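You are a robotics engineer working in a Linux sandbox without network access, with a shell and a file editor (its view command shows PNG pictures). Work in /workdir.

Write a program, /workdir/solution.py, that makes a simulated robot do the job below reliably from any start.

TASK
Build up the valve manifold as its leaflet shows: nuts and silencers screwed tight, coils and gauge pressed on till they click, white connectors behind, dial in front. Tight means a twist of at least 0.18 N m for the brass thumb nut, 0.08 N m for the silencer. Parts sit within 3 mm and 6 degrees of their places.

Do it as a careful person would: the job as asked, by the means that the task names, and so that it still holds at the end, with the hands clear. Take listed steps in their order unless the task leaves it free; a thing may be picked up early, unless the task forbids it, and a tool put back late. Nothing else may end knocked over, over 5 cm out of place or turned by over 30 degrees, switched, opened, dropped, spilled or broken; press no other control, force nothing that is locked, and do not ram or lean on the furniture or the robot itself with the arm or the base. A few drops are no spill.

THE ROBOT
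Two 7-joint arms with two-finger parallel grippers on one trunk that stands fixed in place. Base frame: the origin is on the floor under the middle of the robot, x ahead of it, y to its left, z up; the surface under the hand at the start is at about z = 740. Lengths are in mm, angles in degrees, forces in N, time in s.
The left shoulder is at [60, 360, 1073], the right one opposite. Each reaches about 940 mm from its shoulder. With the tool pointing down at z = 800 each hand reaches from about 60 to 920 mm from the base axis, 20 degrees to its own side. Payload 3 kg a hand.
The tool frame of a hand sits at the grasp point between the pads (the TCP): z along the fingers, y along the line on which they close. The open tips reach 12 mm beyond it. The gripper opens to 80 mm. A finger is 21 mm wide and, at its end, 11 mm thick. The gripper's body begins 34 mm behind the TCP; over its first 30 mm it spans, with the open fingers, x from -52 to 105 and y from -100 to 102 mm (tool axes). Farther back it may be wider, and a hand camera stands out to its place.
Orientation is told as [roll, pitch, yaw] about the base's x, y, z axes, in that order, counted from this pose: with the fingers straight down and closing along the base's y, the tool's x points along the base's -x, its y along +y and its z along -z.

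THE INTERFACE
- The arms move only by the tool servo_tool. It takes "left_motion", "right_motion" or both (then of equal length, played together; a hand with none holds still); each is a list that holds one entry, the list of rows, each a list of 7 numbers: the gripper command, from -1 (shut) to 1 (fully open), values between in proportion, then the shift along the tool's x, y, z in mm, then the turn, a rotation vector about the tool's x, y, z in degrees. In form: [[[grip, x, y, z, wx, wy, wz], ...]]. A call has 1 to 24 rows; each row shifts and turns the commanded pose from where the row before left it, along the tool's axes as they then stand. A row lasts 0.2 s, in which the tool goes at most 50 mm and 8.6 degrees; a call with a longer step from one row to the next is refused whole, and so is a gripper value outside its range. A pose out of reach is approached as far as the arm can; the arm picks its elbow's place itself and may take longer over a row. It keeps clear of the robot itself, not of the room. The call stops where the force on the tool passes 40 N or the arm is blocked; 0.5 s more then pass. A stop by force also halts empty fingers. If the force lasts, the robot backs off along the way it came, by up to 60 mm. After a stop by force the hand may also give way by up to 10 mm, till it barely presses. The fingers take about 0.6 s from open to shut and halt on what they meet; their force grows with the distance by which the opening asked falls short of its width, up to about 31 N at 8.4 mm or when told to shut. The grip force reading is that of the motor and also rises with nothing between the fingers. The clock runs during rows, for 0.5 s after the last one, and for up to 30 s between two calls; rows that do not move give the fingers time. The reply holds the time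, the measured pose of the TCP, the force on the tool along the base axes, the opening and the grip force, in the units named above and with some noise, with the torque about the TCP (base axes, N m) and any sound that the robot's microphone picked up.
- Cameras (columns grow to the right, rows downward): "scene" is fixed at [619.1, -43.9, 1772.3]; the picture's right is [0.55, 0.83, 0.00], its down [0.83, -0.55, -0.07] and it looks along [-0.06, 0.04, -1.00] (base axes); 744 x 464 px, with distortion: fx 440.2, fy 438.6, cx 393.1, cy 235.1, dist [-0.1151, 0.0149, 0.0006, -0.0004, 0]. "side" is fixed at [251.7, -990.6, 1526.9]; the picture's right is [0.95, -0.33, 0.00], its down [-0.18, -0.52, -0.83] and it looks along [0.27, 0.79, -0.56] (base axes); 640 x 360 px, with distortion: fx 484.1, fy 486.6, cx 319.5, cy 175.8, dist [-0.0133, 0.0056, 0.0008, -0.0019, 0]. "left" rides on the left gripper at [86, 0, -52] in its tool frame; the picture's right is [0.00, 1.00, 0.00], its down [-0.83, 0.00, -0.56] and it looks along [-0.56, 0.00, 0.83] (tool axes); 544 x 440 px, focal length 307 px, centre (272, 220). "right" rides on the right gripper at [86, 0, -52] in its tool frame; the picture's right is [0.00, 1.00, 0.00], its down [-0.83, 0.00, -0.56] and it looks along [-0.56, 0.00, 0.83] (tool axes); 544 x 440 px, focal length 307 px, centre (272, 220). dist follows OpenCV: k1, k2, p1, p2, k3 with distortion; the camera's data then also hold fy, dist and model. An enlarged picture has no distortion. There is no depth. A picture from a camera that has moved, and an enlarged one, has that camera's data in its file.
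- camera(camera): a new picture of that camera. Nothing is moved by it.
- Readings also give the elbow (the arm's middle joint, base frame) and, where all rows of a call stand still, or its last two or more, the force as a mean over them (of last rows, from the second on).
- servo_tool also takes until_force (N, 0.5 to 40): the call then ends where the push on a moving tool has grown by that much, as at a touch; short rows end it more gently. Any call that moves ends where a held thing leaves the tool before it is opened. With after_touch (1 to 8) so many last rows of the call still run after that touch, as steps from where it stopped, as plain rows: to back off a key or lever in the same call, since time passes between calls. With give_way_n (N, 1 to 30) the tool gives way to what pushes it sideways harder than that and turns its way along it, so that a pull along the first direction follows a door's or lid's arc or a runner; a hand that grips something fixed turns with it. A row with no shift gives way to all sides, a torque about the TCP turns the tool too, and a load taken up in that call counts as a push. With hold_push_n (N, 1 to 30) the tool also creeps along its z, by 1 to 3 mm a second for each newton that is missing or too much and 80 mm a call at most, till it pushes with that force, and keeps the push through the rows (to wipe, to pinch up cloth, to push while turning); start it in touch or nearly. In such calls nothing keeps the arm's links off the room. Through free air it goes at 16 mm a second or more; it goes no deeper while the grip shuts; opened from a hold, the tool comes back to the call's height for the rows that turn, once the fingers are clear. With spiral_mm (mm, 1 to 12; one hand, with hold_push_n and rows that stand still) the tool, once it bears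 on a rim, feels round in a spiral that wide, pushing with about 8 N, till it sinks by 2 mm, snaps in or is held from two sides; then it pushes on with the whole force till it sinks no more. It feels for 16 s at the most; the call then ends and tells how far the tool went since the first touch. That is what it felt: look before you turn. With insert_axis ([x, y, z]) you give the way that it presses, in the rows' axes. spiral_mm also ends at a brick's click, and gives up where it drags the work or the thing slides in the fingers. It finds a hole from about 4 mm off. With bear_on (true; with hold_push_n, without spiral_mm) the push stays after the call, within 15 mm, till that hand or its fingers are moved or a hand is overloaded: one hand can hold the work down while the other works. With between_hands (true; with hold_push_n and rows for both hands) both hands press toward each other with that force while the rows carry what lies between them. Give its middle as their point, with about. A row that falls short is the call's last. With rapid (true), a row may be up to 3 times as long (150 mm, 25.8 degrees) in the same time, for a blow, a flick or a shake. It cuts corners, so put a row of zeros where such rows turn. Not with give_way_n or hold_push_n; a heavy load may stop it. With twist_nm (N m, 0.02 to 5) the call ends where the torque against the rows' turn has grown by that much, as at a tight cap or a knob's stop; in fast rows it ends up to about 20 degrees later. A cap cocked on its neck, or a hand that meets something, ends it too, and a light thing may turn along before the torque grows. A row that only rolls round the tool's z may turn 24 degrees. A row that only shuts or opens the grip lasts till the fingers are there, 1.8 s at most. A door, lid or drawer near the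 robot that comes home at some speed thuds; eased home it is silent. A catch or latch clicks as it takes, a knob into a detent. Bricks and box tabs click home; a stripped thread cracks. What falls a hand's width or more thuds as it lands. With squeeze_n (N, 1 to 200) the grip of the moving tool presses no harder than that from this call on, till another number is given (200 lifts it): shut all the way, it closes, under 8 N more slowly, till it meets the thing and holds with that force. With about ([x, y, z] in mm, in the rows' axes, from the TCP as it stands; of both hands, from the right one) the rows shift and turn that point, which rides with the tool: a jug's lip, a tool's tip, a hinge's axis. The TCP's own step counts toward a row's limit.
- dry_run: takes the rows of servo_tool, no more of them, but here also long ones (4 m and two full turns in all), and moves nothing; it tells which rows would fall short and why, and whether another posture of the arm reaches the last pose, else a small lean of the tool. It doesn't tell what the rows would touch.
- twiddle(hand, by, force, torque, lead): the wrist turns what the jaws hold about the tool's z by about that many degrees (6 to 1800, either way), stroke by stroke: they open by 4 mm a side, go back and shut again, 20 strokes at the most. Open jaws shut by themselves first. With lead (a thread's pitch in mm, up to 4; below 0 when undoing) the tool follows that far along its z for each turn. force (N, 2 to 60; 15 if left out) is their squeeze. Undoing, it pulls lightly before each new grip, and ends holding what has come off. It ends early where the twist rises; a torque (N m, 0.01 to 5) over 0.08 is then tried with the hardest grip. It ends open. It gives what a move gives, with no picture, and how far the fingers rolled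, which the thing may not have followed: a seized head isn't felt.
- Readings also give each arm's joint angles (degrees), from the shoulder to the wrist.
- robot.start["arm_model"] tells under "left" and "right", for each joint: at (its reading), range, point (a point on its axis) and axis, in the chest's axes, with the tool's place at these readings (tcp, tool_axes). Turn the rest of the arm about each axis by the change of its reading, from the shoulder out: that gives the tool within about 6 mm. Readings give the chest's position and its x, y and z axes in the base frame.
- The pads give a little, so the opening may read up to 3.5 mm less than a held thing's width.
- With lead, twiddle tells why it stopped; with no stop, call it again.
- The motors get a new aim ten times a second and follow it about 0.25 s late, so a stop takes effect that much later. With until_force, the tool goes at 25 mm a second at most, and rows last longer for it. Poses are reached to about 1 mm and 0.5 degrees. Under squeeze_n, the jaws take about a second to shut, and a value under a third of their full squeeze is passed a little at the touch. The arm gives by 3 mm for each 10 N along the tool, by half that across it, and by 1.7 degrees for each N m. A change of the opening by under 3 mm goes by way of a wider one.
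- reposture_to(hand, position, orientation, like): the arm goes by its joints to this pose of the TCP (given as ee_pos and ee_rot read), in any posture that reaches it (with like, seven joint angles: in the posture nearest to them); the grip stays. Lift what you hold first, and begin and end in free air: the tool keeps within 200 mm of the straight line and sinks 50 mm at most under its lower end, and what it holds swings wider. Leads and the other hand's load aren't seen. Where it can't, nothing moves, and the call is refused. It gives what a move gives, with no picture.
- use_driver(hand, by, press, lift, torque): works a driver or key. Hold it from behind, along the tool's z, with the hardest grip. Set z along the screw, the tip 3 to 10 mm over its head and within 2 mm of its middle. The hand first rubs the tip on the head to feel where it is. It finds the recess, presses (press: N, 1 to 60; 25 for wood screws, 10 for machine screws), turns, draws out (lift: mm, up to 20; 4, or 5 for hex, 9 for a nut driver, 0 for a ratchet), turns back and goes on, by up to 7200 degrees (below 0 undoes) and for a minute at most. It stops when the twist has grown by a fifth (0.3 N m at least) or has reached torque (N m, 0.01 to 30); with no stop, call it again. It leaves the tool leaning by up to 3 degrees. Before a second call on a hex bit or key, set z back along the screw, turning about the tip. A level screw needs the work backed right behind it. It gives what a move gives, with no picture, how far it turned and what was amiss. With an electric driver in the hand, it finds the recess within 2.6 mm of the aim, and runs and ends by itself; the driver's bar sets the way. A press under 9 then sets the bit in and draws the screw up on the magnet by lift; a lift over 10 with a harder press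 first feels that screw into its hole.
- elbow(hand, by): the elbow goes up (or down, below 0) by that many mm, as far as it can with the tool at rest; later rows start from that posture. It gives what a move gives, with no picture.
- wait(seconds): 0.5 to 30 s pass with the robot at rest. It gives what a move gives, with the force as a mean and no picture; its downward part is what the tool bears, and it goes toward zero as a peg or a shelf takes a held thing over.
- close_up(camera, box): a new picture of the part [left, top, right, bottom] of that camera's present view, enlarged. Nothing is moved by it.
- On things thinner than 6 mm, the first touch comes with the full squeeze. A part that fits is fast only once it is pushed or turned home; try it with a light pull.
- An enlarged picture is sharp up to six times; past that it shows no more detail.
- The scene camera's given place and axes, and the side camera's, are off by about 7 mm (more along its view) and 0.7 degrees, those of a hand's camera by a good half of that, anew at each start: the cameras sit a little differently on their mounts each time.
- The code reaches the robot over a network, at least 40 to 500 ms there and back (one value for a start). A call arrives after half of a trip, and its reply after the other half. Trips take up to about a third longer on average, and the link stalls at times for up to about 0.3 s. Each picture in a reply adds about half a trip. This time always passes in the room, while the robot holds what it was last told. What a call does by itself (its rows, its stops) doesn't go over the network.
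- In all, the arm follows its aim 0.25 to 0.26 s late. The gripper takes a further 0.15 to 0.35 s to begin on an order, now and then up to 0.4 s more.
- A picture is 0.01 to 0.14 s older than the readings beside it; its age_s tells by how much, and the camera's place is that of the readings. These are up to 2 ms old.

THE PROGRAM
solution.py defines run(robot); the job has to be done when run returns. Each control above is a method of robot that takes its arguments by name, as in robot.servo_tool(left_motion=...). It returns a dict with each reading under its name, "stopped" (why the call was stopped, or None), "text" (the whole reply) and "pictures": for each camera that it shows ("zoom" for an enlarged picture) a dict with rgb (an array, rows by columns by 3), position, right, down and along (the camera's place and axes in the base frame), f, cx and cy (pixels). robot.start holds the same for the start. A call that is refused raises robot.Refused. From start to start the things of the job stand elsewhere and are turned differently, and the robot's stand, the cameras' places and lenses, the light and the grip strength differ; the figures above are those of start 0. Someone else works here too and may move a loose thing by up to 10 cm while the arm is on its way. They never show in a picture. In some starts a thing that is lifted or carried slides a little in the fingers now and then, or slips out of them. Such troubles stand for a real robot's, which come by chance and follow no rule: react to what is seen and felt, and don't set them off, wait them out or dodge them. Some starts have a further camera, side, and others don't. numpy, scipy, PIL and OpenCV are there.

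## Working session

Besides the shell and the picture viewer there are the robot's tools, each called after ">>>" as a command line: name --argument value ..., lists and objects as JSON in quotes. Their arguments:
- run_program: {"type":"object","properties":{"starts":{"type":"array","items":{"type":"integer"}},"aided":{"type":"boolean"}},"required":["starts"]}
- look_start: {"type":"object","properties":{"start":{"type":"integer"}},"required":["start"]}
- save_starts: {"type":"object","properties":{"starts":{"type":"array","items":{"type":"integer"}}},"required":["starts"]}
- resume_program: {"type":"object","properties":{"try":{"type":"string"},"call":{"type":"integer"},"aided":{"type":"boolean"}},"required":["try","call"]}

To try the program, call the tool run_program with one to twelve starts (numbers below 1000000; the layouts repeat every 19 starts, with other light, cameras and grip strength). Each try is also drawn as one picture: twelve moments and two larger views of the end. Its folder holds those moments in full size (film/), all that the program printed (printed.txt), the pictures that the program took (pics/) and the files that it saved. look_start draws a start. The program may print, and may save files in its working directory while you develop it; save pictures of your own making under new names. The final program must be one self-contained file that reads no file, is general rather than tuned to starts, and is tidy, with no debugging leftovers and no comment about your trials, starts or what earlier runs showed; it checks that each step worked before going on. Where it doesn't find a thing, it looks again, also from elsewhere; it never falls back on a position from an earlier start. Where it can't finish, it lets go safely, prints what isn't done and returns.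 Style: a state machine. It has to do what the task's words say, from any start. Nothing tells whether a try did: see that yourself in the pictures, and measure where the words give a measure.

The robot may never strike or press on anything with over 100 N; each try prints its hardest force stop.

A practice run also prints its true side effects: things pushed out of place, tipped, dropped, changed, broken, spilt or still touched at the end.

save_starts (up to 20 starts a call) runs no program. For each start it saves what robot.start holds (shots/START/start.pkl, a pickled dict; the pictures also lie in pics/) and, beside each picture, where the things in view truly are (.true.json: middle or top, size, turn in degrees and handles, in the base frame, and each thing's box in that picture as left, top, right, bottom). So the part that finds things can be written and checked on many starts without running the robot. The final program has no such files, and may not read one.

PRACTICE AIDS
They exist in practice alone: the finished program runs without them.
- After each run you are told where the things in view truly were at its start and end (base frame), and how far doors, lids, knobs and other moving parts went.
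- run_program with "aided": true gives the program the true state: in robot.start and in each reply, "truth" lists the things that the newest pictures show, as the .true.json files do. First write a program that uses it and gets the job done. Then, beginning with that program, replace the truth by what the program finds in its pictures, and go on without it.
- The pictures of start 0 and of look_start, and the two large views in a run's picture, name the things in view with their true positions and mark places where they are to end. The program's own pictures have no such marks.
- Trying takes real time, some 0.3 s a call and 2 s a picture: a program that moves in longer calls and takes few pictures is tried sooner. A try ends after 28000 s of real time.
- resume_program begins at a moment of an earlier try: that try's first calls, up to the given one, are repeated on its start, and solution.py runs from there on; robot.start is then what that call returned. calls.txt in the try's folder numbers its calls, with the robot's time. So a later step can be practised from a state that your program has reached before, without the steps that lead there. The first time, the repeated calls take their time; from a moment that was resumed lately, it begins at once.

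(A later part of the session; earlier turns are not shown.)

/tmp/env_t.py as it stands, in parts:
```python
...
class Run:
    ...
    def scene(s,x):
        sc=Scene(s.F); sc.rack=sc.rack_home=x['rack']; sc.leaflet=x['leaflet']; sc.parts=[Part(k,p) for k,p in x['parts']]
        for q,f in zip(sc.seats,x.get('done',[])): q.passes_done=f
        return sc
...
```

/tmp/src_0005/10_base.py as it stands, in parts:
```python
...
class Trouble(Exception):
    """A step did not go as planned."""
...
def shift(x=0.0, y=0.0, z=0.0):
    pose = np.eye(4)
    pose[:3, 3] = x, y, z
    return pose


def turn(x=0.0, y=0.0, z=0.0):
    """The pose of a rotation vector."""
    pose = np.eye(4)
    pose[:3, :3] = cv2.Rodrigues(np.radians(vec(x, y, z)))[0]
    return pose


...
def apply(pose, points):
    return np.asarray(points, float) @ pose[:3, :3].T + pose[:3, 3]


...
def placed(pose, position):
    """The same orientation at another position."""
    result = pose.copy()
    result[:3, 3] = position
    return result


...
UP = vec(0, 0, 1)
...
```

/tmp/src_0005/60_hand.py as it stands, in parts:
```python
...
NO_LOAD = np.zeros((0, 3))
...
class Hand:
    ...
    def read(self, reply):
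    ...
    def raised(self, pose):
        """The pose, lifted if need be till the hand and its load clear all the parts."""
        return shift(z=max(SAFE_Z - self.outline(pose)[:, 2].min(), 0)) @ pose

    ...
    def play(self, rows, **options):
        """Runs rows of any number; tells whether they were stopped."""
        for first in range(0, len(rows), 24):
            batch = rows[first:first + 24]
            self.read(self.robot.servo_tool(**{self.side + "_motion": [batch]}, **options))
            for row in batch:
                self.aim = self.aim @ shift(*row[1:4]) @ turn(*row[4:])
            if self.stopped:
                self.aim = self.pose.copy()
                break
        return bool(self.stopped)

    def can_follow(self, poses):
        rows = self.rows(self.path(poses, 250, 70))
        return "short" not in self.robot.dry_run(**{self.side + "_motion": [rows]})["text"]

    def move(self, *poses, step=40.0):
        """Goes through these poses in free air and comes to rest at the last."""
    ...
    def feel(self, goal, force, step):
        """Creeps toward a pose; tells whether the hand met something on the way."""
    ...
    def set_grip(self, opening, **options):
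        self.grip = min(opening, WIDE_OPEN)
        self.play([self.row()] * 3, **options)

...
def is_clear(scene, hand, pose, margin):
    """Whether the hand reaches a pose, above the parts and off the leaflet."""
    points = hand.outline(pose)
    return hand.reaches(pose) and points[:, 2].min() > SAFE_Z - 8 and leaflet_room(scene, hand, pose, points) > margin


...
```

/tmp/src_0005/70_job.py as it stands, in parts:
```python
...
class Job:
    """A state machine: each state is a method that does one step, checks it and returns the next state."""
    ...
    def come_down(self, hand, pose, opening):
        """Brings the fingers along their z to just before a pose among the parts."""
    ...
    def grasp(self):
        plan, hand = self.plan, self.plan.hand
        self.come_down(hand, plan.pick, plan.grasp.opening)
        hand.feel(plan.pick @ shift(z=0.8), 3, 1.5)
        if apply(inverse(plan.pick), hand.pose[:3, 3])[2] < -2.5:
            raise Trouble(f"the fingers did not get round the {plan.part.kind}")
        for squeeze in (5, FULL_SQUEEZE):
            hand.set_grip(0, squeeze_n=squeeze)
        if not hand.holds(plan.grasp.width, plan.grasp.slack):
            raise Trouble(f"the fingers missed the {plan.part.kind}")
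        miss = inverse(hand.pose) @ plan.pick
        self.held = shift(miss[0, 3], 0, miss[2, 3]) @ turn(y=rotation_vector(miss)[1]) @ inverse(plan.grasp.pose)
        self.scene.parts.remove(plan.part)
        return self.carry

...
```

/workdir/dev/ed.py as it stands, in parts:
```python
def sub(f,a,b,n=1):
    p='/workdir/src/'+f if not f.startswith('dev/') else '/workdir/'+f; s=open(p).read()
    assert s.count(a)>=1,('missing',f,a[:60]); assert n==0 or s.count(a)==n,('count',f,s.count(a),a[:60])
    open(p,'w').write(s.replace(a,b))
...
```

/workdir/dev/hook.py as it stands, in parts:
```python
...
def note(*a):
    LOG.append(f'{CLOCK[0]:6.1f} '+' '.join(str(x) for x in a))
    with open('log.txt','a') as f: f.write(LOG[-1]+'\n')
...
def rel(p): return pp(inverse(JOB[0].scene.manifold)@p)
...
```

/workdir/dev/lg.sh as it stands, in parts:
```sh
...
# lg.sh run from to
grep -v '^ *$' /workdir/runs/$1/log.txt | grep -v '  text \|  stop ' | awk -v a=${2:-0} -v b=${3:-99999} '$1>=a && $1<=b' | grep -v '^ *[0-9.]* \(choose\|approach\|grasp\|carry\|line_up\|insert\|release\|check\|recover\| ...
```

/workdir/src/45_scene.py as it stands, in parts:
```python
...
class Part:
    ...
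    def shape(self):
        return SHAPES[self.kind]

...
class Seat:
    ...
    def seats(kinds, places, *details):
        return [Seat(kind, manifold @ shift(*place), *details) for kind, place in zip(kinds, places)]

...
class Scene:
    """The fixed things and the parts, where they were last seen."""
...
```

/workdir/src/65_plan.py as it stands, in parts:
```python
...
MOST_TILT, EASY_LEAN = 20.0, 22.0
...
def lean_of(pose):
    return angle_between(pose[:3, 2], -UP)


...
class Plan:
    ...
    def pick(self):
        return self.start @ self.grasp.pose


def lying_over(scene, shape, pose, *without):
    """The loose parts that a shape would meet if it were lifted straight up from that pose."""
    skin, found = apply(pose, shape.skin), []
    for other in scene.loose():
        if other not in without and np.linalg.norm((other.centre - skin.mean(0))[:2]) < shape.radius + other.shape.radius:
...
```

```bash
cd /workdir; grep -h " dry " runs/0*/log.txt | cut -c1-330 | head; grep -h "TROUBLE" runs/02[3-9]*/log.txt runs/030*/log.txt | sed 's/^ *[0-9.]* //; s/\[.*//' | sort | uniq -c | sort -rn; cat /tmp/o_r1 | tail -2; ps aux | grep t_right | head -2
```

```text
     32 TROUBLE stroke the nut does not come home
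     15 TROUBLE grasp the fingers met something on their way down
     14 TROUBLE grasp the fingers missed the gasket
     10 TROUBLE survey the left hand did not get to 
      6 TROUBLE line_up the gasket can't be lined up
      5 TROUBLE start_screwing the fingers did not get round the silencer
      3 TROUBLE start_screwing the fingers met something on their way down
      3 TROUBLE slide the fingers met something on their way down
      3 TROUBLE line_up the red valve can't be lined up
      3 TROUBLE carry the right hand did not get to 
      3 TROUBLE approach the bar is not where it was expected
      2 TROUBLE line_up the yellow valve slipped
      2 TROUBLE grasp the fingers did not get round the bar
      2 TROUBLE approach the gasket is not where it was expected
      1 TROUBLE line_up the gasket has turned too far in the fingers
      1 TROUBLE line_up the blue valve slipped
      1 TROUBLE line_up the bar can't be lined up
      1 TROUBLE grasp the fingers missed the nut
      1 TROUBLE grasp the fingers missed the block
      1 TROUBLE grasp the fingers did not get round the red valve
      1 TROUBLE calibrate the pictures of the manifold disagree
      1 TROUBLE approach the gauge is not where it was expected
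0 silencer [ 0.  0. -1.] [208. -45.] : w22 c10.0 45/27 >[1.0, 0.0, 0.0] (26s) | w22 c7.5 45/45 >SEAT (1s)
1 blue valve [ 0. -1.  0.] [ 147. -279.] : agent     6610  0.0  0.0   7696  3216 ?        S    00:10   0:00 timeout 1500 python dev/t_right.py 1 2 blue valve block coil nut gauge silencer
```

```bash
cd /workdir; cat /tmp/o_r1; grep -rh -i "short" runs/*/printed.txt runs/*/log.txt 2>/dev/null | cut -c1-260 | head -5; cat dev/early.py dev/late.py; cat dev/x3.py | head -60; cat dev/lg.sh; cat dev/gr.py
```

```text
0 blue valve [0. 1. 0.] [ 178. -301.] : w56 c5.1 7/7 >[0.0, 1.0, 0.0] (61s) | w56 c6.6 38/32 >[0.0, 0.0, 1.0] (21s) | w20 c1.2 0/0 >SEAT (1s)
0 block [ 0.  0. -1.] [ 67. -32.] : w20 c7.4 30/46 >[1.0, 0.0, 0.0] (30s) | w20 c5.0 30/46 >[1.0, 0.0, 0.0] (23s) | w20 c9.2 52/38 >SEAT (5s)
0 coil [0. 1. 0.] [  -5. -225.] : w24 c12.6 45/31 >[-1.0, 0.0, 0.0] (37s) | w22 c8.4 23/48 >[0.0, 0.0, 1.0] (17s) | w30 c2.3 0/0 >SEAT (1s)
0 nut [ 0.  0. -1.] [ -51. -260.] : w25 c8.8 30/48 >[1.0, 0.0, 0.0] (19s) | w25 c9.8 37/53 >SEAT (1s)
0 gauge [-1.  0.  0.] [ 95. 106.] : w40 c1.1 0/0 >[-1.0, 0.0, 0.0] (42s) | w40 c12.6 45/50 >SEAT (16s)
0 silencer [ 0.  0. -1.] [208. -45.] : w22 c10.0 45/27 >[1.0, 0.0, 0.0] (26s) | w22 c7.5 45/45 >SEAT (1s)
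1 blue valve [ 0. -1.  0.] [ 147. -279.] : right hand would fall short: row 1, 2 (row 1: the arm is stretched; short by 119.0 mm and 0.0 degrees; no clear posture reaches the last pose from here)
1060.2       text ['right hand out of reach, approached as far as the arm can: row 15 (row 15: joint 1, 7 at its end (1 is at the shoulder); short by 1.0 mm and 3.0 degrees)']
2105.2       text ['left hand out of reach, approached as far as the arm can: row 1 (row 1: joint 1 at its end (1 is at the shoulder); short by 11.0 mm and 2.0 degrees)']
2107.2       text ['left hand out of reach, approached as far as the arm can: row 6 (row 6: joint 1 at its end (1 is at the shoulder); short by 5.0 mm and 1.0 degrees)']
2108.5       text ['left hand out of reach, approached as far as the arm can: row 3 (row 3: joint 1 at its end (1 is at the shoulder); short by 4.0 mm and 0.0 degrees)']


_open=Scene.open_seats
Scene.open_seats=lambda s:[q for q in _open(s) if s.seats.index(q) in (0,1,2,3,14)]


_seats=leaflet_seats
_open=Scene.open_seats
Scene.open_seats=lambda s:[q for q in _open(s) if s.seats.index(q) in (0,4,11,14,15,16)]


def run(robot):
    try: probe(robot)
    except Exception: note('CRASH',traceback.format_exc())
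    finally: save()
def probe(robot):
    j=Job(Spy(robot)); JOB[0]=j; R,h=j.hands
    F=shift(610.41,-98.31,771.85); j.scene=Scene(F); j.scene.leaflet=leaflet_pose(F,234)
    for name,p in (('A',shift(820.79,31.94,757.25)@turn(-11.6,162.4,4.5)),('B',F@shift(220.8,154.1,-11.75)@turn(y=155)),('C',F@shift(143,160,-7)@turn(z=19.5)@turn(y=172))):
        back,near=p@shift(z=-BACK),p@shift(z=-7)
        j.go(h,h.raised(back),66 if name!='B' else 0); h.move(back,step=15); h.settle(back)
        r=h.feel(near,4,5); note(name,'feel',r,(inverse(p)@h.pose)[:3,3],h.joints)
        if r:
            for cam in ('scene','side'):
                try: robot.camera(camera=cam)
                except Exception as e: note(e)
        h.move(back,step=15)
        for k in range(12):
            h.play(h.rows([h.aim@shift(z=3)])+[h.row()]*3); note(name,k,(inverse(p)@h.pose)[:3,3],h.force,np.round(h.joints))
            if np.linalg.norm(h.force)>12: break
        h.move(back,step=15)
#!/bin/sh
# lg.sh run from to
grep -v '^ *$' /workdir/runs/$1/log.txt | grep -v '  text \|  stop ' | awk -v a=${2:-0} -v b=${3:-99999} '$1>=a && $1<=b' | grep -v '^ *[0-9.]* \(choose\|approach\|grasp\|carry\|line_up\|insert\|release\|check\|recover\|let_go\)$' | tr -s ' ' | cut -c1-${W:-190}
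import sys,re,glob
for f in sorted(glob.glob(f'/workdir/runs/{sys.argv[1]}_start*/log.txt')):
    L=[' '.join(l.split()) for l in open(f)]
    for i,l in enumerate(L):
        if 'TROUBLE' in l and not any(x in l for x in sys.argv[2:]):
            j=max(k for k in range(i) if 'SUBJ' in L[k] or k==0)
            print('##',f.split('/')[3]); print('\n'.join('  '+x[:165] for x in L[j:i+1] if len(x.split())>2 and 'also' not in x and 'changed by' not in x)[-900:])
```

```bash
cd /workdir; pkill -f t_stock; cat > /tmp/e.py <<'E'
exec(open('/workdir/dev/ed.py').read())
sub('60_hand.py','''                self.aim = self.pose.copy()
                break
        return bool(self.stopped)
''','''                self.aim = self.pose.copy()
                break
        if len(self.load) and "left the tool" in (self.stopped or ""):
            raise Trouble("the part slipped out of the fingers")
        return bool(self.stopped)
''')
sub('70_job.py','''        self.come_down(hand, plan.pick, plan.grasp.opening)
        hand.feel(plan.pick @ shift(z=0.8), 3, 1.5)
''','''        self.come_down(hand, plan.pick, plan.grasp.opening)
        if lean_of(plan.put) > EASY_LEAN and not hand.can_follow([hand.raised(hand.aim), hand.raised(plan.put), plan.put]):
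            self.tried = plan.put
            raise Trouble(f"the {hand.side} hand could not set the {plan.part.kind} down")
        hand.feel(plan.pick @ shift(z=0.8), 3, 1.5)
''')
sub('65_plan.py','''        return self.start @ self.grasp.pose

''','''        return self.start @ self.grasp.pose

    @property
    def put(self):
        return self.target @ self.grasp.pose

''')
E
python /tmp/e.py; cat > dev/drops.py <<'E'


_seats=leaflet_seats
def leaflet_seats(m):
    s=_seats(m)
    for k in (4,5,6,7,11,12,13): s[k].pose=shift(z=-2)@s[k].pose
    return s
_open=Scene.open_seats; SKIP=set(); DROPPED=set(); RNG=np.random.default_rng()
Scene.open_seats=lambda s:[q for q in _open(s) if s.seats.index(q) in (4,6,9,11,14,15) and s.seats.index(q) not in SKIP]
def start_screwing(s): SKIP.add(s.scene.seats.index(s.seat)); return s.choose
Job.start_screwing=start_screwing
Job.inspect=lambda s: s.finish
_carry=Job.carry
def carry(s):
    k=s.scene.seats.index(s.seat); h=s.plan.hand
    if k in DROPPED or s.plan.seat is not s.seat: return _carry(s)
    DROPPED.add(k); h.load=apply(s.held,s.plan.part.shape.corners)
    h.feel(shift(*s.plan.way_out+UP)@h.aim,10,3); h.feel(shift(z=45)@h.aim,10,6)
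    goal=placed(turn(*apply(turn(z=RNG.uniform(0,360)),(22,0,0)))@h.aim,h.aim[:3,3]+(-25,0,10))
    if not is_clear(s.scene,h,h.raised(goal),5): goal=h.aim
    h.move(goal); note('INJECT',s.plan.part.kind,rel(h.pose@s.held)); load,h.load=h.load,NO_LOAD; h.set_grip(70); h.set_grip(0); h.load=load
    raise Trouble('injected drop')
Job.carry=carry
E
dev/build.sh dev/drops.py; cat /tmp/o_r1 | tail -n +7; tail -n +14 /tmp/o_stock
```

```text
1 blue valve [ 0. -1.  0.] [ 147. -279.] : w56 c9.5 22/48 >[0.0, 0.0, 1.0] (22s) | w20 c2.0 0/0 >SEAT (2s)
1 block [0. 1. 0.] [ 124. -381.] : 025_start8 17 was 17 rack 0.2 {} [] 156
```

>>> run_program --starts '[40,34,35]' --aided true

```text
start 40: the program ran to its end; ended at 826 s after 306 calls; force stops 0; side effects: none; picture: runs/031_start40/film.png
truly, at the start (base frame, mm): valve gasket middle [669.0, -9.0, 741.0], turned -153.0 degrees; valve gasket middle [553.0, 36.0, 741.0], turned 8.0 degrees; valve gasket middle [693.0, 144.0, 746.0], turned 50.0 degrees; valve gasket middle [543.0, -144.0, 741.0], turned 10.0 degrees; blue valve middle [775.0, -282.0, 761.0], turned -2.0 degrees; yellow valve middle [783.0, -210.0, 761.0], turned 111.0 degrees; red valve middle [781.0, -156.0, 761.0], turned -89.0 degrees; blanking block middle [766.0, -351.0, 752.0], turned 62.0 degrees; clamp bar middle [719.0, 113.0, 744.0], turned 89.0 degrees; solenoid coil middle [677.0, -77.0, 752.0], turned -106.0 degrees; solenoid coil middle [688.0, -182.0, 752.0], turned -84.0 degrees; solenoid coil middle [721.0, -263.0, 752.0], turned 141.0 degrees; brass thumb nut middle [627.0, 242.0, 747.0], turned 83.0 degrees; silencer middle [780.0, -45.0, 773.0], turned 0.0 degrees; brass thumb nut middle [549.0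, -233.0, 747.0], turned -6.0 degrees; silencer middle [780.0, -97.0, 773.0], turned 0.0 degrees
truly, at the end (base frame, mm): valve gasket middle [669.0, -9.0, 741.0], turned -153.0 degrees; valve gasket middle [553.0, 36.0, 741.0], turned 8.0 degrees; valve gasket middle [693.0, 144.0, 746.0], turned 50.0 degrees; valve gasket middle [543.0, -144.0, 741.0], turned 10.0 degrees; blue valve middle [611.0, 55.0, 794.0], turned -90.0 degrees; yellow valve middle [783.0, -210.0, 761.0], turned 111.0 degrees; red valve middle [781.0, -156.0, 761.0], turned -89.0 degrees; blanking block middle [609.0, -17.0, 784.0], turned 90.0 degrees; clamp bar middle [719.0, 113.0, 744.0], turned 89.0 degrees; solenoid coil middle [677.0, -77.0, 752.0], turned -106.0 degrees; solenoid coil middle [688.0, -182.0, 752.0], turned -84.0 degrees; solenoid coil middle [719.0, -263.0, 752.0], turned 143.0 degrees; brass thumb nut middle [659.0, 258.0, 747.0], turned 140.0 degrees; silencer middle [780.0, -45.0, 773.0], turned 0.0 degrees; brass thumb nut middle [594.0, 88.0, 820.0], turned 31.0 degrees; silencer middle [780.0, -97.0, 773.0], turned 0.0 degrees
214 carry: injected drop
590 carry: injected drop
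731 carry: injected drop
numeric.py", line 3710, in round
    return _wrapfunc(a, 'round', decimals=decimals, out=out)
    return _wrapit(obj, method, *args, **kwds)
    result = getattr(arr, method)(*args, **kwds)
TypeError: loop of ufunc does not support argument 0 of type NoneType which has no callable rint method

start 34: the program ran to its end; ended at 1267 s after 410 calls; force stops 0; side effects: vm blank on the floor; picture: runs/031_start34/film.png
truly, at the start (base frame, mm): valve gasket middle [797.0, 106.0, 749.0], turned 5.0 degrees; valve gasket middle [613.0, 79.0, 741.0], turned 89.0 degrees; valve gasket middle [772.0, 159.0, 741.0], turned 48.0 degrees; valve gasket middle [677.0, 178.0, 741.0], turned -26.0 degrees; blue valve middle [842.0, -364.0, 761.0], turned -97.0 degrees; yellow valve middle [826.0, -312.0, 761.0], turned -105.0 degrees; red valve middle [731.0, -143.0, 761.0], turned -96.0 degrees; blanking block middle [591.0, -52.0, 752.0], turned 40.0 degrees; clamp bar middle [747.0, -7.0, 744.0], turned -84.0 degrees; solenoid coil middle [744.0, -231.0, 752.0], turned 140.0 degrees; solenoid coil middle [688.0, -334.0, 752.0], turned -72.0 degrees; solenoid coil middle [688.0, -388.0, 752.0], turned -87.0 degrees; brass thumb nut middle [611.0, 146.0, 747.0], turned -7.0 degrees; silencer middle [829.0, -143.0, 773.0], turned 1.0 degrees; brass thumb nut middle [621.0, -367.0, 747.0], turned 130.0 degrees; silencer middle [830.0, -195.0, 773.0], turned 1.0 degrees
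truly, at the end (base frame, mm): valve gasket middle [797.0, 106.0, 749.0], turned 5.0 degrees; valve gasket middle [613.0, 79.0, 741.0], turned 89.0 degrees; valve gasket middle [772.0, 159.0, 741.0], turned 48.0 degrees; valve gasket middle [677.0, 178.0, 741.0], turned -26.0 degrees; blue valve middle [660.0, -43.0, 794.0], turned -90.0 degrees; yellow valve middle [826.0, -312.0, 761.0], turned -105.0 degrees; red valve middle [731.0, -143.0, 761.0], turned -96.0 degrees; blanking block middle [858.0, -399.0, 12.0], turned 52.0 degrees; clamp bar middle [747.0, -7.0, 744.0], turned -84.0 degrees; solenoid coil middle [744.0, -231.0, 752.0], turned 140.0 degrees; solenoid coil middle [688.0, -334.0, 752.0], turned -72.0 degrees; solenoid coil middle [688.0, -388.0, 752.0], turned -87.0 degrees; brass thumb nut middle [611.0, 146.0, 747.0], turned -7.0 degrees; silencer middle [829.0, -143.0, 773.0], turned 1.0 degrees; brass thumb nut middle [621.0, -367.0, 747.0], turned 130.0 degrees; silencer middle [830.0, -195.0, 773.0], turned 1.0 degrees
184 carry: injected drop
317 carry: injected drop
not done: the block at [  0. -18.   0.] on the manifold
not done: the nut at [-16.  86.  34.] on the manifold
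not done: the coil at [14. 54. 24.] on the manifold
not done: the gauge at [  8. 127.   0.] on the manifold
not done: the silencer at [  12. -124.    0.] on the manifold

start 35: the program ran to its end; ended at 1526 s after 450 calls; force stops 0; side effects: none; picture: runs/031_start35/film.png
truly, at the start (base frame, mm): valve gasket middle [697.0, 243.0, 741.0], turned 87.0 degrees; valve gasket middle [559.0, 97.0, 748.0], turned -16.0 degrees; valve gasket middle [578.0, 280.0, 741.0], turned 88.0 degrees; valve gasket middle [703.0, -80.0, 741.0], turned 100.0 degrees; blue valve middle [798.0, -267.0, 761.0], turned 34.0 degrees; yellow valve middle [797.0, -205.0, 761.0], turned -82.0 degrees; red valve middle [789.0, -161.0, 761.0], turned -86.0 degrees; blanking block middle [670.0, -7.0, 752.0], turned -148.0 degrees; clamp bar middle [544.0, -15.0, 744.0], turned 94.0 degrees; solenoid coil middle [677.0, -162.0, 752.0], turned -95.0 degrees; solenoid coil middle [677.0, -202.0, 752.0], turned -94.0 degrees; solenoid coil middle [725.0, -221.0, 752.0], turned -81.0 degrees; brass thumb nut middle [618.0, 230.0, 747.0], turned 29.0 degrees; silencer middle [780.0, -45.0, 773.0], turned 0.0 degrees; brass thumb nut middle [623.0, -255.0, 747.0], turned -142.0 degrees; silencer middle [780.0, -97.0, 773.0], turned 0.0 degrees
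truly, at the end (base frame, mm): valve gasket middle [697.0, 243.0, 741.0], turned 87.0 degrees; valve gasket middle [559.0, 97.0, 748.0], turned -16.0 degrees; valve gasket middle [578.0, 280.0, 741.0], turned 88.0 degrees; valve gasket middle [703.0, -80.0, 741.0], turned 100.0 degrees; blue valve middle [611.0, 55.0, 794.0], turned -90.0 degrees; yellow valve middle [797.0, -205.0, 761.0], turned -82.0 degrees; red valve middle [789.0, -161.0, 761.0], turned -86.0 degrees; blanking block middle [549.0, 208.0, 750.0], turned 135.0 degrees; clamp bar middle [544.0, -15.0, 744.0], turned 94.0 degrees; solenoid coil middle [677.0, -162.0, 752.0], turned -95.0 degrees; solenoid coil middle [677.0, -202.0, 752.0], turned -94.0 degrees; solenoid coil middle [725.0, -221.0, 752.0], turned -81.0 degrees; brass thumb nut middle [618.0, 230.0, 747.0], turned 29.0 degrees; silencer middle [780.0, -45.0, 773.0], turned 0.0 degrees; brass thumb nut middle [623.0, -255.0, 747.0], turned -142.0 degrees; silencer middle [780.0, -97.0, 773.0], turned 0.0 degrees
312 carry: injected drop
390 grasp: the right hand could not set the blue valve down
712 carry: injected drop
884 approach: the right hand did not get to [528. 228. 861.]
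911 search: the right hand did not get to [ 450. -400. 1000.]
999 approach: the right hand did not get to [529. 228. 861.]
1026 search: the right hand did not get to [ 450. -400. 1000.]
1107 approach: the right hand did not get to [529. 228. 861.]
1184 approach: the right hand did not get to [528. 228. 861.]
1259 approach: the right hand did not get to [528. 228. 861.]
1343 approach: the right hand did not get to [528. 228. 861.]
1420 approach: the right hand did not get to [528. 228. 861.]
1448 search: the right hand did not get to [ 450. -400. 1000.]
not done: the block at [  0. -18.   0.] on the manifold
not done: the nut at [-16.  86.  34.] on the manifold
not done: the coil at [14. 54. 24.] on the manifold
not done: the gauge at [  8. 127.   0.] on the manifold
not done: the silencer at [  12. -124.    0.] on the manifold
```

```bash
cd /workdir; cat /tmp/o_r1 | tail -n +8; dev/lg.sh 031_start34 260 520
```

```text
1 block [0. 1. 0.] [ 124. -381.] : w24 c9.9 45/33 >[1.0, 0.0, 0.0] (31s) | w20 c10.4 45/45 >SEAT (2s)
1 coil [0. 1. 0.] [ 108. -186.] : w30 c6.5 22/47 >[0.0, 0.0, 1.0] (9s) | w22 c0.8 0/0 >SEAT (1s)
1 nut [ 0.  0. -1.] [  57. -216.] : w25 c12.0 30/48 >[1.0, 0.0, 0.0] (51s) | w25 c9.8 21/55 >[0.0, 0.0, 1.0] (13s) | w25 c0.3 0/0 >SEAT (1s)
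1 gauge [ 0.  -0.9  0.4] [106.  20.] : w20 c3.2 13/13 >[0.0, -0.9, 0.4] (15s) | w20 c5.7 39/30 >SEAT (0s)
1 silencer [1. 0. 0.] [102. -97.] : w42 c1.7 0/0 >[1.0, 0.0, 0.0] (29s) | w22 c7.5 45/45 >SEAT (1s)
 272.3 also bar [ 86.9 90.51 -33.04] r[ 0. 0. -173.3] d [-1.1 7.43 -3.98] 2.7 a 0.5 v [29, 30]
 272.3 SUBJ blue valve [-0.28 53.77 0.26] r[-3. 0.2 0.2] d [-0.23 0.87 0.23] 3.0 a 0.55 v [29, 30]
 272.3 6 block right cost 4.1 w 20 30 G [-21.19 0. 22.1 ] r[176.5 0. 35.1] lean 23 23 out cpu 7.0
 272.3 joints [[-2, 33, 32, 102, -22, 51, -20], [-11, -22, 5, 153, 3, 49, -8]]
 289.8 SUBJ block [-68.93 46.73 -33.07] r[ 0. 0. 130.4] d [-1.63 0.37 0. ] 178.8 a 0.65 v [31, 32]
 289.8 6 block right cost 3.6 w 20 30 G [-21.19 0. 22.1 ] r[176.5 0. 35.1] lean 23 23 out cpu 3.0
 303.2 feel 3 False miss [ 0.89 0.28 -0.25] F [-0.5 0.1 -0.1] w 30.0
 306.3 grip 0 {'squeeze_n': 5} -> 19.9 4.5 [-0.2 -0.3 -0.4]
 307.5 grip 0 {'squeeze_n': 200} -> 19.4 41.0 [ 0.3 -0.3 -0.1]
 313.4 INJECT block [-88.07 44.18 33.21] r[ -4.6 -22.2 -49.1]
 317.4 grip 0 {} -> 0.2 32.4 [-0.5 -0.4 -0.5]
 317.4 TROUBLE carry injected drop
 323.7 search
 338.7 also gasket [-47.19 177.67 -33.07] r[ 0. 0. 178.8] d [-2.08 0.07 -0. ] 179.7 a 0.67 v [33, 34, 35]
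 338.7 also nut [-49.23 244.61 -34.13] r[ -1.7 -0.1 -18.5] d [-1.78 0.11 -1.08] 91.2 a 0.71 v [33, 34, 35]
 338.7 stock 16 rack [169.21 -44.26 -13.11] r[ 0. -0. -0.1] leaflet [234. 0. -32.] r[ 0. 18. 0.] cpu 3 v [33, 34, 35]
 338.7 joints [[10, 64, 43, 57, -34, 93, -163], [-11, -22, 5, 153, 3, 49, -8]]
 338.7 survey
 373.6 also gasket [-44.88 177.3 -32.27] r[-0.3 -0.3 -1.5] d [ 2.31 -0.36 0.8 ] 179.7 a 0.6 v [36, 37, 38, 39, 40, 41, 42, 43]
 373.6 also gasket [ 17.73 275.42 -30.96] r[ 0.6 -1.8 -115.4] d [-0.25 -0.58 2.08] 179.9 a 0.61 v [36, 37, 38, 39, 40, 41, 42, 43]
 373.6 also gasket [113.17 257.22 -31.82] r[ 1.1 3. 138. ] d [-0.73 -0.59 1.19] 2.5 a 0.57 v [36, 37, 38, 39, 40, 41, 42, 43]
 373.6 also nut [-47.66 244.91 -33.05] r[ -0. 0. -113.] d [1.54 0.09 1.09] 94.6 a 0.48 v [36, 37, 38, 39, 40, 41, 42, 43]
 373.6 also nut [ -40.4 -267.97 -31.43] r[ 1. -3.7 173.8] d [-0.13 0.76 1.61] 179.3 a 0.69 v [36, 37, 38, 39, 40, 41, 42, 43]
 373.6 also coil [ 23.18 -237.91 -33.04] r[-0. 0. 18.3] d [-0.49 1.6 0.92] 1.9 a 0.58 v [36, 37, 38, 39, 40, 41, 42, 43]
 373.6 also silencer [170.85 -42.52 -12.81] r[ 3.2 -3.3 -0.9] d [ 0.83 0.65 -0.38] 3.9 a 0.35 v [36, 37, 38, 39, 40, 41, 42, 43]
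 373.6 also silencer [171.8 -95.78 -12.8 ] r[ 4.8 -2.1 -96.2] d [1.61 1.2 0.29] 87.6 a 0.33 v [36, 37, 38, 39, 40, 41, 42, 43]
 373.6 also bar [ 89.54 91.21 -32.28] r[ 0.6 -9.6 6.5] d [1.98 0.62 0.7 ] 179.7 a 0.41 v [36, 37, 38, 39, 40, 41, 42, 43]
 373.6 found gauge [828.5 -82.2 779.1] tilt 0 yaw -2
 373.6 stock 16 rack [169.65 -44.79 -13.05] r[-0. 0. 0.5] leaflet [234. 0. -32.] r[ 0. 18. 0.] cpu 102 v [36, 37, 38, 39, 40, 41, 42, 43]
 373.6 joints [[-16, -22, 10, 152, 5, 50, -10], [-2, 22, 23, 101, -6, 68, 16]]
 373.6 survey
 429.5 also yellow valve [ 165.56 -214.87 -34.53] r[ -0. -0. -15.3] d [ 0.75 0.08 -1.48] 0.2 a 0.41 v [44, 45, 46, 47, 48, 49, 50, 51]
 429.5 also gasket [ 17.84 275.88 -33.01] r[ 0. 0. -115.3] d [ 0.12 0.44 -2.05] 1.6 a 0.64 v [44, 45, 46, 47, 48, 49, 50, 51]
 429.5 also gasket [113.68 257.97 -33.03] r[ 0. 0. 138.] d [ 0.48 0.72 -1.2 ] 2.5 a 0.55 v [44, 45, 46, 47, 48, 49, 50, 51]
 429.5 also nut [-47.62 244.74 -33.06] r[ -0. -0. 155.8] d [ 0.05 -0.17 -0.01] 91.1 a 0.47 v [44, 45, 46, 47, 48, 49, 50, 51]
 429.5 also nut [ -40.3 -269.24 -33.05] r[ -0. -0. -93.] d [ 0.03 -0.94 -1.61] 93.2 a 0.46 v [44, 45, 46, 47, 48, 49, 50, 51]
 429.5 also silencer [171.09 -43.68 -13.05] r[ 3.4 -1.9 -88.8] d [ 0.22 -0.66 -0.23] 87.9 a 0.38 v [44, 45, 46, 47, 48, 49, 50, 51]
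 429.5 also silencer [168.78 -96.49 -13.02] r[ -0. 0. -100.9] d [-2.01 -0.4 -0.17] 6.5 a 0.35 v [44, 45, 46, 47, 48, 49, 50, 51]
 429.5 also bar GONE [ 89.54 91.21 -32.28] r[ 0.6 -9.6 6.5] d [0. 0. 0.] 0.0 a 0.4 v [44, 45, 46, 47, 48, 49, 50, 51]
 429.5 found gauge [828.8 -82. 779. ] tilt 0 yaw -3
 429.5 found bar [747.9 -6.4 744. ] tilt 0 yaw 7
 429.5 stock 16 rack [169.54 -44.16 -13.3 ] r[0.1 0.1 0.5] leaflet [234. 0. -32.] r[ 0. 18. 0.] cpu 113 v [44, 45, 46, 47, 48, 49, 50, 51]
 429.5 joints [[-14, 16, 21, 110, -9, 66, -10], [-13, -22, 7, 152, 4, 49, -8]]
 429.5 survey
 485.3 also yellow valve [ 164.97 -214.71 -33.05] r[ -0. 0. -15.5] d [-0.59 0.15 1.48] 0.2 a 0.32 v [52, 53, 54, 55, 56, 57, 58, 59]
 485.3 also gasket [-45.41 177.71 -33.05] r[ -0. 0. 178.5] d [-0.18 -0.1 0.03] 179.9 a 0.66 v [52, 53, 54, 55, 56, 57, 58, 59]
 485.3 also gasket [ 17.77 275.69 -33.03] r[ 0. -0. 64.7] d [-0.06 -0.19 -0.02] 180.0 a 0.64 v [52, 53, 54, 55, 56, 57, 58, 59]
 485.3 also gasket [113.05 257.23 -31.77] r[ 1.4 1.3 138. ] d [-0.61 -0.73 1.26] 1.4 a 0.57 v [52, 53, 54, 55, 56, 57, 58, 59]
 485.3 also nut [-47.79 244.85 -33.05] r[ 0. 0. -26.6] d [-0.17 0.11 0. ] 177.6 a 0.59 v [52, 53, 54, 55, 56, 57, 58, 59]
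 485.3 also nut [ -40.14 -268.86 -33.05] r[-0. -0. -4.1] d [ 0.16 0.38 -0. ] 88.9 a 0.45 v [52, 53, 54, 55, 56, 57, 58, 59]
 485.3 also silencer [170.51 -42.73 -12.38] r[-0.4 -4.7 90.4] d [-0.54 0.55 0.66] 179.2 a 0.36 v [52, 53, 54, 55, 56, 57, 58, 59]
 485.3 also silencer [168.37 -96.86 -12.24] r[ 0. 0.3 82. ] d [-0.36 -0.33 0.77] 177.2 a 0.4 v [52, 53, 54, 55, 56, 57, 58, 59]
 485.3 also gauge [169.87 16.02 -11.06] r[ 0.5 -1.3 -1.7] d [0.18 0.04 2.13] 1.7 a 0.37 v [52, 53, 54, 55, 56, 57, 58, 59]
 485.3 stock 16 rack [169.69 -44.66 -13.16] r[ 0.1 -0. 0.3] leaflet [234. 0. -32.] r[ 0. 18. 0.] cpu 84 v [52, 53, 54, 55, 56, 57, 58, 59]
 485.3 joints [[-20, -22, 14, 153, 7, 49, -11], [3, 25, 23, 98, -4, 67, 41]]
 485.3 survey
```

```bash
cd /workdir; dev/lg.sh 031_start35 290 1030; grep "text\|dry" runs/031_start35/log.txt | grep -v "changed by" | cut -c1-260 | head -12
```

```text
 295.7 feel 3 False miss [-0.47 0.38 -0.58] F [-0.4 -0.6 0.6] w 29.9
 299.1 grip 0 {'squeeze_n': 5} -> 19.9 4.5 [ 0.1 0.4 -0.4]
 300.6 grip 0 {'squeeze_n': 200} -> 19.6 37.6 [ 0.2 -0.4 0.6]
 307.2 INJECT blue valve [ 127.82 -276.8 24.62] r[ 5.3 -21.8 44.8]
 311.5 grip 0 {} -> 0.0 30.2 [-0.3 0. 0.4]
 311.5 TROUBLE carry injected drop
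 318.3 search
 335.1 also nut [ 13.79 -257.56 -32.38] r[ -0. -0. -78.5] d [ 0.33 -0.34 1.07] 88.7 a 0.54 v [31, 32, 33]
 335.1 also silencer [170.29 -96.12 -13.92] r[ 2.2 0.4 -9.3] d [ 0.36 2.11 -1.43] 2.3 a 0.34 v [31, 32, 33]
 335.1 found blue valve [ 762.2 -267.4 750.2] tilt 90 yaw 51
 335.1 stock 17 rack [169.78 -47.24 -12.44] r[ 0. -0.1 -0.3] leaflet [234. 0. -32.] r[ 0. 18. 0.] cpu 18 v [31, 32, 33]
 335.1 4 blue valve right cost 22.7 w 24 34 G [-7.19 10.1 12. ] r[ -22.9 114.9 -114.9] lean 23 56 ASIDE [ -53.98 -295. -4.32] r[-69.3 69.3 69.3] out cpu 22.6
 335.1 joints [[-12, 30, 24, 106, -16, 47, 49], [-2, -22, -4, 153, -2, 49, -4]]
 377.7 SUBJ blue valve [ 136.58 -255.33 -21.98] r[83.6 39.4 39.4] d [0.17 0.14 0.14] 0.3 a 0.51 v [34, 35]
 377.7 4 blue valve right cost 22.7 w 24 34 G [-7.19 10.1 12. ] r[ -22.9 114.9 -114.9] lean 22 56 ASIDE [ -53.98 -295. -4.32] r[-69.3 69.3 69.3] out cpu 3.8
 389.6 dry right hand would fall short: row 5 (row 5: joint 5 at its end (1 is at the shoulder); short by 12.0 mm and 1.0 degrees; no clear posture reaches the last pose from here; it does w
 389.6 TROUBLE grasp the right hand could not set the blue valve down
 395.5 search
 411.9 also nut [ 13.92 -257.67 -33.36] r[ 2.1 -3.2 -167.9] d [-0.08 0.14 -0.99] 89.5 a 0.53 v [36, 37, 38]
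 411.9 also silencer [170.16 -44.8 -13.55] r[ 0.7 3.4 -176.6] d [ 0.02 1.27 -1.09] 91.3 a 0.38 v [36, 37, 38]
 411.9 stock 17 rack [169.78 -47.24 -12.44] r[ 0. -0.1 -0.3] leaflet [234. 0. -32.] r[ 0. 18. 0.] cpu 10 v [36, 37, 38]
 411.9 4 blue valve right cost 23.3 w 24 34 G [-14.19 10.1 12. ] r[ -22.9 114.9 -114.9] lean 23 56 ASIDE [ -53.98 -295. -4.32] r[-69.3 69.3 69.3] out cpu 21.0
 411.9 joints [[-10, 33, 22, 101, -16, 50, 50], [-2, -22, -4, 153, -2, 49, -4]]
 454.4 SUBJ blue valve [ 136.37 -255.49 -22. ] r[83.6 39.4 39.4] d [-0.02 -0.45 1.13] 0.4 a 0.49 v [39, 40]
 454.4 4 blue valve right cost 23.3 w 24 34 G [-14.19 10.1 12. ] r[ -22.9 114.9 -114.9] lean 22 56 ASIDE [ -53.98 -295. -4.32] r[-69.3 69.3 69.3] out cpu 3.7
 470.3 feel 3 False miss [-0.19 -0.51 1.11] F [0.3 0.1 0.1] w 33.9
 473.9 grip 0 {'squeeze_n': 5} -> 23.9 4.5 [-0.3 -1. 0.9]
 475.4 grip 0 {'squeeze_n': 200} -> 23.6 36.5 [ 0.4 0.4 -0.1]
 501.6 feel 3 False miss [2.37 0.89 6.61] F [ 0. -0.8 -0.3] w 23.6
 510.1 search
 524.7 also nut [ 13.78 -257.34 -32.4 ] r[ 0. 0. 11.7] d [0.07 0.07 0.97] 179.6 a 0.51 v [41, 42, 43]
 524.7 also coil [ 64.68 -190.15 -21.36] r[90. -2.9 -2.9] d [ 0.47 1.32 -0.97] 90.0 a 0.45 v [41, 42, 43]
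 524.7 also coil [ 64.43 -151.48 -21.36] r[89.9 -3.8 -3.8] d [ 0.48 -0.22 0.04] 89.0 a 0.43 v [41, 42, 43]
 524.7 also bar [-65.26 -17.73 -32.38] r[ -0. 0. -176.1] d [ 0.74 6.48 -0.05] 0.3 a 0.35 v [41, 42, 43]
 524.7 found blue valve [ 552.2 -271.9 768.1] tilt 90 yaw 110
 524.7 stock 17 rack [169.78 -47.24 -12.44] r[ 0. -0.1 -0.3] leaflet [234. 0. -32.] r[ 0. 18. 0.] cpu 15 v [41, 42, 43]
 524.7 4 blue valve right cost 9.3 w 20 30 G [-27.91 0. 22.91] r[ 0. 135. 0.] lean 45 45 out cpu 1.4
 524.7 joints [[-33, 3, 46, 145, -4, 33, 46], [-2, -22, -4, 153, -2, 49, -4]]
 550.5 also nut [ 14. -258. -32.34] r[ -0. -0. -82.4] d [ 0.22 -0.66 0.06] 94.1 a 0.61 v [44, 45]
 550.5 SUBJ blue valve [ -57.38 -295.23 -4.28] r[-69.2 69.4 69.1] d [ 0.23 -0.58 0.09] 0.3 a 0.56 v [44, 45]
 550.5 4 blue valve right cost 9.3 w 20 30 G [-27.91 0. 22.91] r[ 0. 135. 0.] lean 45 45 out cpu 2.5
 563.8 feel 3 False miss [ 0.6 -0.16 -0.77] F [-0.1 0.5 -0.1] w 30.2
 567.6 grip 0 {'squeeze_n': 5} -> 19.9 4.3 [ 0.4 -0.1 -0.7]
 569.1 grip 0 {'squeeze_n': 200} -> 19.4 38.0 [ 0.7 0.7 -0.4]
 588.2 held d [-0.91 -0. 5.85] r [ 0. -10. -0.] a 0.34 v 46
 592.2 feel 4 True miss [ 1.09 -0.69 4.94] F [-0.5 0. -0.3] w 19.4
 593.8 feel 4 True miss [ 1.69 -0.09 15.84] F [ 2.8 -1.5 1.1] w 19.4
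 597.6 rub [1. 0.] [ 2.74 53.84 15.72] r[ 0. -3. 0.] [ 3.8 -1.5 3. ]
 599.1 feel 4 True miss [ 1.99 -0.09 16.14] F [ 2.2 -0.3 1.3] w 19.4
 603.0 rub [1.6 0. ] [ 2.5 53.65 15.25] r[ 0.2 -2. 0.2] [ 6.5 -0.8 1. ]
 604.4 feel 4 True miss [ 1.99 -0.49 16.14] F [ 2. -1.3 2.1] w 19.4
 608.4 rub [2.3 0. ] [ 1.54 53.69 15.08] r[-0.1 -1. -0.2] [ 2.2 -3.4 2.6]
 609.8 feel 4 True miss [ 1.09 -0.09 15.74] F [3. 0.3 0.9] w 19.4
 613.7 rub [3. 0.] [ 0.99 53.92 14.36] r[-0.1 -0.3 -0.1] [ 1.8 -1.3 2.4]
 615.2 feel 4 True miss [ 0.99 0.41 15.84] F [ 0.8 -0.5 1.9] w 19.4
 615.2 at [ 0.94 0.54 14.28] r[0.1 0.1 0.2] 
 616.5 feel 4 True miss [ 2.29 -0.09 -0.86] F [-0.7 -0.3 -1.2] w 19.4
 618.2 held d [ 0.4 0.1 -2.93] r [-0.1 6. 0. ] a 0.72 v 47
 622.3 feel 4 True miss [2.8 0.19 5.81] F [-0.7 -0.2 -0.3] w 19.4
 623.8 feel 4 True miss [ 2.7 0.39 16.11] F [-0.5 -0.6 0. ] w 19.4
 627.7 rub [1. 0.] [ 0.57 53.38 9.61] r[0.1 3.7 0.4] [-3.1 -4.3 1.7]
 629.4 feel 4 True miss [1.5 0.19 9.71] F [-3.7 -1.4 -0.9] w 19.4
 633.3 rub [1.6 0. ] [ 0.27 53.96 1.74] r[-0.2 3.2 0.1] [-3.5 -3.2 3. ]
 635.0 feel 4 True miss [ 1.4 -0.21 3.71] F [-3.6 1.1 2.1] w 19.4
 635.0 at [ 0.52 -0.24 1.14] r[-0.2 2.3 0.1] 
 653.0 SUBJ blue valve [ 0.75 54.09 -0.12] r[3.1 0.5 0.2] d [ 0.95 -1.04 -0.15] 3.1 a 0.54 v [48, 49]
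 653.0 6 block left cost 9.6 w 56 66 G [ 0. 11.05 31.14] r[ 110.4 -110.4 29.6] lean 30 30 out cpu 8.6
 653.0 joints [[-10, 57, 65, 92, -56, 68, 98], [-2, -22, -4, 153, -2, 49, -4]]
 682.9 SUBJ block [ 59.4 -8.82 -31.18] r[ -0.5 -0.8 121.7] d [-0.66 0.4 1.17] 179.8 a 0.54 v [50, 51]
 682.9 6 block left cost 10.3 w 56 66 G [ 0. 11.05 31.14] r[ 110.4 -110.4 29.6] lean 29 30 out cpu 3.9
 697.3 feel 3 True miss [ 1.62 -0.29 1.77] F [-0.7 0.5 -0.6] w 65.6
 700.4 grip 0 {'squeeze_n': 5} -> 55.4 7.7 [ 0.4 0.4 -0.6]
 702.0 grip 0 {'squeeze_n': 200} -> 54.9 36.1 [ 0. -0.5 -0.6]
 708.7 INJECT block [ 47.34 -12.31 23.33] r[ 7.6 -22.3 -57.7]
 712.5 grip 0 {} -> 0.0 30.4 [-0.7 -0.1 -0.1]
 712.5 TROUBLE carry injected drop
 719.5 search
 732.2 also red valve [ 177.7 -163.14 -30.04] r[-1.9 -0.9 4.3] d [-2.01 0.83 2.35] 2.1 a 0.48 v [52, 53, 54]
 732.2 also gasket [ 92.1 -81.49 -31.17] r[-0.3 -0. 10.4] d [-0.81 0.57 1.99] 179.9 a 0.7 v [52, 53, 54]
 732.2 also coil [ 62.3 -203.42 -31.39] r[ 0.5 -0.1 -3.5] d [-1.62 -1.39 1.97] 89.5 a 0.54 v [52, 53, 54]
 732.2 also coil [ 61.98 -163.4 -31.16] r[-0.7 -0.4 -5.6] d [-1.53 0.13 2.22] 90.6 a 0.58 v [52, 53, 54]
 732.2 also silencer [169.13 -46.77 -12.43] r[ 0. 0. 178.4] d [-0.94 -1.48 1.13] 5.4 a 0.42 v [52, 53, 54]
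 732.2 also bar [-66.08 -17.02 -32.26] r[-0. -0. 4.] d [-0.83 0.71 0.11] 180.0 a 0.48 v [52, 53, 54]
 732.2 found block [721.6 37.9 750.8] tilt 89 yaw 94
 732.2 stock 17 rack [169.78 -47.24 -12.44] r[ 0. -0.1 -0.3] leaflet [234. 0. -32.] r[ 0. 18. 0.] cpu 20 v [52, 53, 54]
 732.2 6 block left cost 16.9 w 56 66 G [ -0. -11.77 9.79] r[-63.7 -63.7 -72.7] lean 8 8 ASIDE [-53.51 197.52 -22.32] r[ 41.8 -100.8 -100.8] out cpu 79.9
 732.2 joints [[-110, 64, 111, 147, -58, 79, 39], [10, 45, 24, 82, -20, 58, -112]]
 771.3 SUBJ block [ 99.45 35.93 -21.02] r[67.7 72.1 71.9] d [-0.19 0.4 0.46] 1.2 a 0.6 v [55, 56]
 771.3 6 block left cost 17.1 w 56 66 G [ -0. -11.77 9.79] r[-63.7 -63.7 -72.7] lean 7 8 ASIDE [-53.51 197.52 -22.32] r[ 41.8 -100.8 -100.8] out cpu 2.0
 783.7 feel 3 False miss [ 0.33 -1.21 0.06] F [ 0.3 -0.7 0.7] w 65.9
 786.3 grip 0 {'squeeze_n': 5} -> 55.6 7.6 [-0.5 0.1 -0.2]
 787.9 grip 0 {'squeeze_n': 200} -> 55.6 37.6 [-0.3 0.7 -0.4]
 811.8 feel 3 True miss [ 0.7 -0.36 4.33] F [ 0.4 -0.2 0.7] w 55.6
 819.2 search
 835.3 also gasket [-32.41 278.06 -31.13] r[ 0. -0.7 177.9] d [-1.26 0.37 1.2 ] 180.0 a 0.7 v [57, 58, 59]
 835.3 also gasket [ 85.27 241.19 -31.04] r[ 1.7 1. -3.6] d [-1.93 0.28 1.27] 2.0 a 0.65 v [57, 58, 59]
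 835.3 also gasket [-52.32 95.67 -22.85] r[ 1.9 2.6 74.3] d [-1.17 0.47 1.24] 4.9 a 0.65 v [57, 58, 59]
 835.3 also nut [ 7.19 228.42 -31.21] r[ -1. 2.3 -10.9] d [-1.67 0.2 1.1 ] 85.9 a 0.7 v [57, 58, 59]
 835.3 also bar [-66.95 -15.92 -30.22] r[ -2.1 -0.1 -175.9] d [-0.77 1.11 2.04] 179.8 a 0.51 v [57, 58, 59]
 835.3 found block [548.2 207.3 751.1] tilt 90 yaw -135
 835.3 stock 17 rack [169.78 -47.24 -12.44] r[ 0. -0.1 -0.3] leaflet [234. 0. -32.] r[ 0. 18. 0.] cpu 16 v [57, 58, 59]
 835.3 6 block right cost 11.0 w 56 66 G [ -0. -10.64 18.14] r[-90.7 -90.7 -52.4] lean 30 40 ASIDE [ -54. -274. -32.32] r[ 0. 0. 135.1] out cpu 19.4
 835.3 joints [[-110, 64, 111, 147, -58, 79, 39], [-6, 13, 17, 132, -6, 36, -104]]
 883.8 TROUBLE approach the right hand did not get to [528. 228. 861.]
 883.8 search
 910.9 TROUBLE search the right hand did not get to [ 450. -400. 1000.]
 910.9 survey
 946.3 also yellow valve [ 185.85 -206.53 -32.41] r[ 0. -0. 8.] d [-1.69 0.13 -0.03] 0.4 a 0.32 v [61, 62, 63, 64, 65, 66, 67, 68]
 946.3 also red valve [ 177.88 -164.01 -32.39] r[ 0. -0. 4.2] d [ 0.52 -1.55 -2.33] 2.1 a 0.29 v [61, 62, 63, 64, 65, 66, 67, 68]
 946.3 also gasket [-31.15 278.09 -32.35] r[ -0. 0. 177.9] d [ 1.26 0.03 -1.22] 0.4 a 0.7 v [61, 62, 63, 64, 65, 66, 67, 68]
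 946.3 also gasket [ 87.2 241.23 -32.34] r[ 0. -0. -3.3] d [ 1.92 0.06 -1.3 ] 2.0 a 0.63 v [61, 62, 63, 64, 65, 66, 67, 68]
 946.3 also gasket [ 92.26 -82.17 -33.61] r[-0.1 0.4 10.5] d [ 0.16 -0.68 -2.44] 0.5 a 0.58 v [61, 62, 63, 64, 65, 66, 67, 68]
 946.3 also nut [ 9.18 228.56 -32.33] r[ 0. -0. -99.] d [ 1.68 0.03 -1.11] 88.1 a 0.67 v [61, 62, 63, 64, 65, 66, 67, 68]
 946.3 also gauge [169.7 12.9 -12.43] r[-0. -0. -0.7] d [-0.74 -0.27 -1.43] 1.7 a 0.41 v [61, 62, 63, 64, 65, 66, 67, 68]
 946.3 also silencer [169.37 -46.88 -12.46] r[ 0. 0. -93.9] d [ 0.24 -0.11 -0.03] 87.7 a 0.39 v [61, 62, 63, 64, 65, 66, 67, 68]
 946.3 also silencer [169.17 -99.04 -12.5 ] r[ 0. 0. -105.6] d [-1.35 -1.59 0.97] 95.8 a 0.37 v [61, 62, 63, 64, 65, 66, 67, 68]
 946.3 also bar [-66.49 -17.33 -32.34] r[ -0. 0. -175.7] d [ 0.37 -1.42 -2.12] 1.4 a 0.51 v [61, 62, 63, 64, 65, 66, 67, 68]
 946.3 also block [-52.11 197.27 -22.33] r[ 41.9 -100.8 -100.8] d [ 1.34 0.17 -1.1 ] 0.5 a 0.49 v [61, 62, 63, 64, 65, 66, 67, 68]
 946.3 found red valve [ 787.3 -162.4 760.9] tilt 0 yaw 4
 946.3 stock 17 rack [169.64 -47.05 -12.66] r[ 0.1 -0.1 -0.3] leaflet [234. 0. -32.] r[ 0. 18. 0.] cpu 74 v [61, 62, 63, 64, 65, 66, 67, 68]
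 946.3 6 block right cost 11.0 w 56 66 G [ -0. -10.64 18.14] r[-90.7 -90.7 -52.4] lean 30 40 ASIDE [ -54. -274. -32.32] r[ 0. 0. 135.1] out cpu 21.1
 946.3 joints [[-120, 47, 116, 149, -46, 66, 29], [-10, 16, 18, 109, 1, 64, 34]]
 999.2 TROUBLE approach the right hand did not get to [529. 228. 861.]
 999.2 search
1026.1 TROUBLE search the right hand did not get to [ 450. -400. 1000.]
1026.1 survey
 389.6       dry right hand would fall short: row 5 (row 5: joint 5 at its end (1 is at the shoulder); short by 12.0 mm and 1.0 degrees; no clear posture reaches the last pose from here; it does with the tool turned by [0.0, -15.0, 0.0] degrees about the base 
 501.6       text ['right hand out of reach, approached as far as the arm can: row 12 (row 12: joint 5 at its end (1 is at the shoulder); short by 4.0 mm and 0.0 degrees)']
 880.6       text ['right hand out of reach, approached as far as the arm can: row 8 (row 8: the arm would meet the other arm; short by 2.0 mm and 5.0 degrees)']
 881.6       text ['right hand out of reach, approached as far as the arm can: row 1 (row 1: the arm would meet the other arm; short by 2.0 mm and 5.0 degrees)']
 882.7       text ['right hand out of reach, approached as far as the arm can: row 1 (row 1: the arm would meet the other arm; short by 2.0 mm and 5.0 degrees)']
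 883.8       text ['right hand out of reach, approached as far as the arm can: row 1 (row 1: the arm would meet the other arm; short by 2.0 mm and 5.0 degrees)']
 996.0       text ['right hand out of reach, approached as far as the arm can: row 8 (row 8: the arm would meet the other arm; short by 1.0 mm and 5.0 degrees)']
 997.1       text ['right hand out of reach, approached as far as the arm can: row 1 (row 1: the arm would meet the other arm; short by 2.0 mm and 5.0 degrees)']
 998.2       text ['right hand out of reach, approached as far as the arm can: row 1 (row 1: the arm would meet the other arm; short by 2.0 mm and 5.0 degrees)']
 999.2       text ['right hand out of reach, approached as far as the arm can: row 1 (row 1: the arm would meet the other arm; short by 2.0 mm and 5.0 degrees)']
1103.8       text ['right hand out of reach, approached as far as the arm can: row 7 (row 7: the arm would meet the other arm; short by 6.0 mm and 6.0 degrees)']
1104.9       text ['right hand out of reach, approached as far as the arm can: row 1 (row 1: the arm would meet the other arm; short by 4.0 mm and 4.0 degrees)']
```

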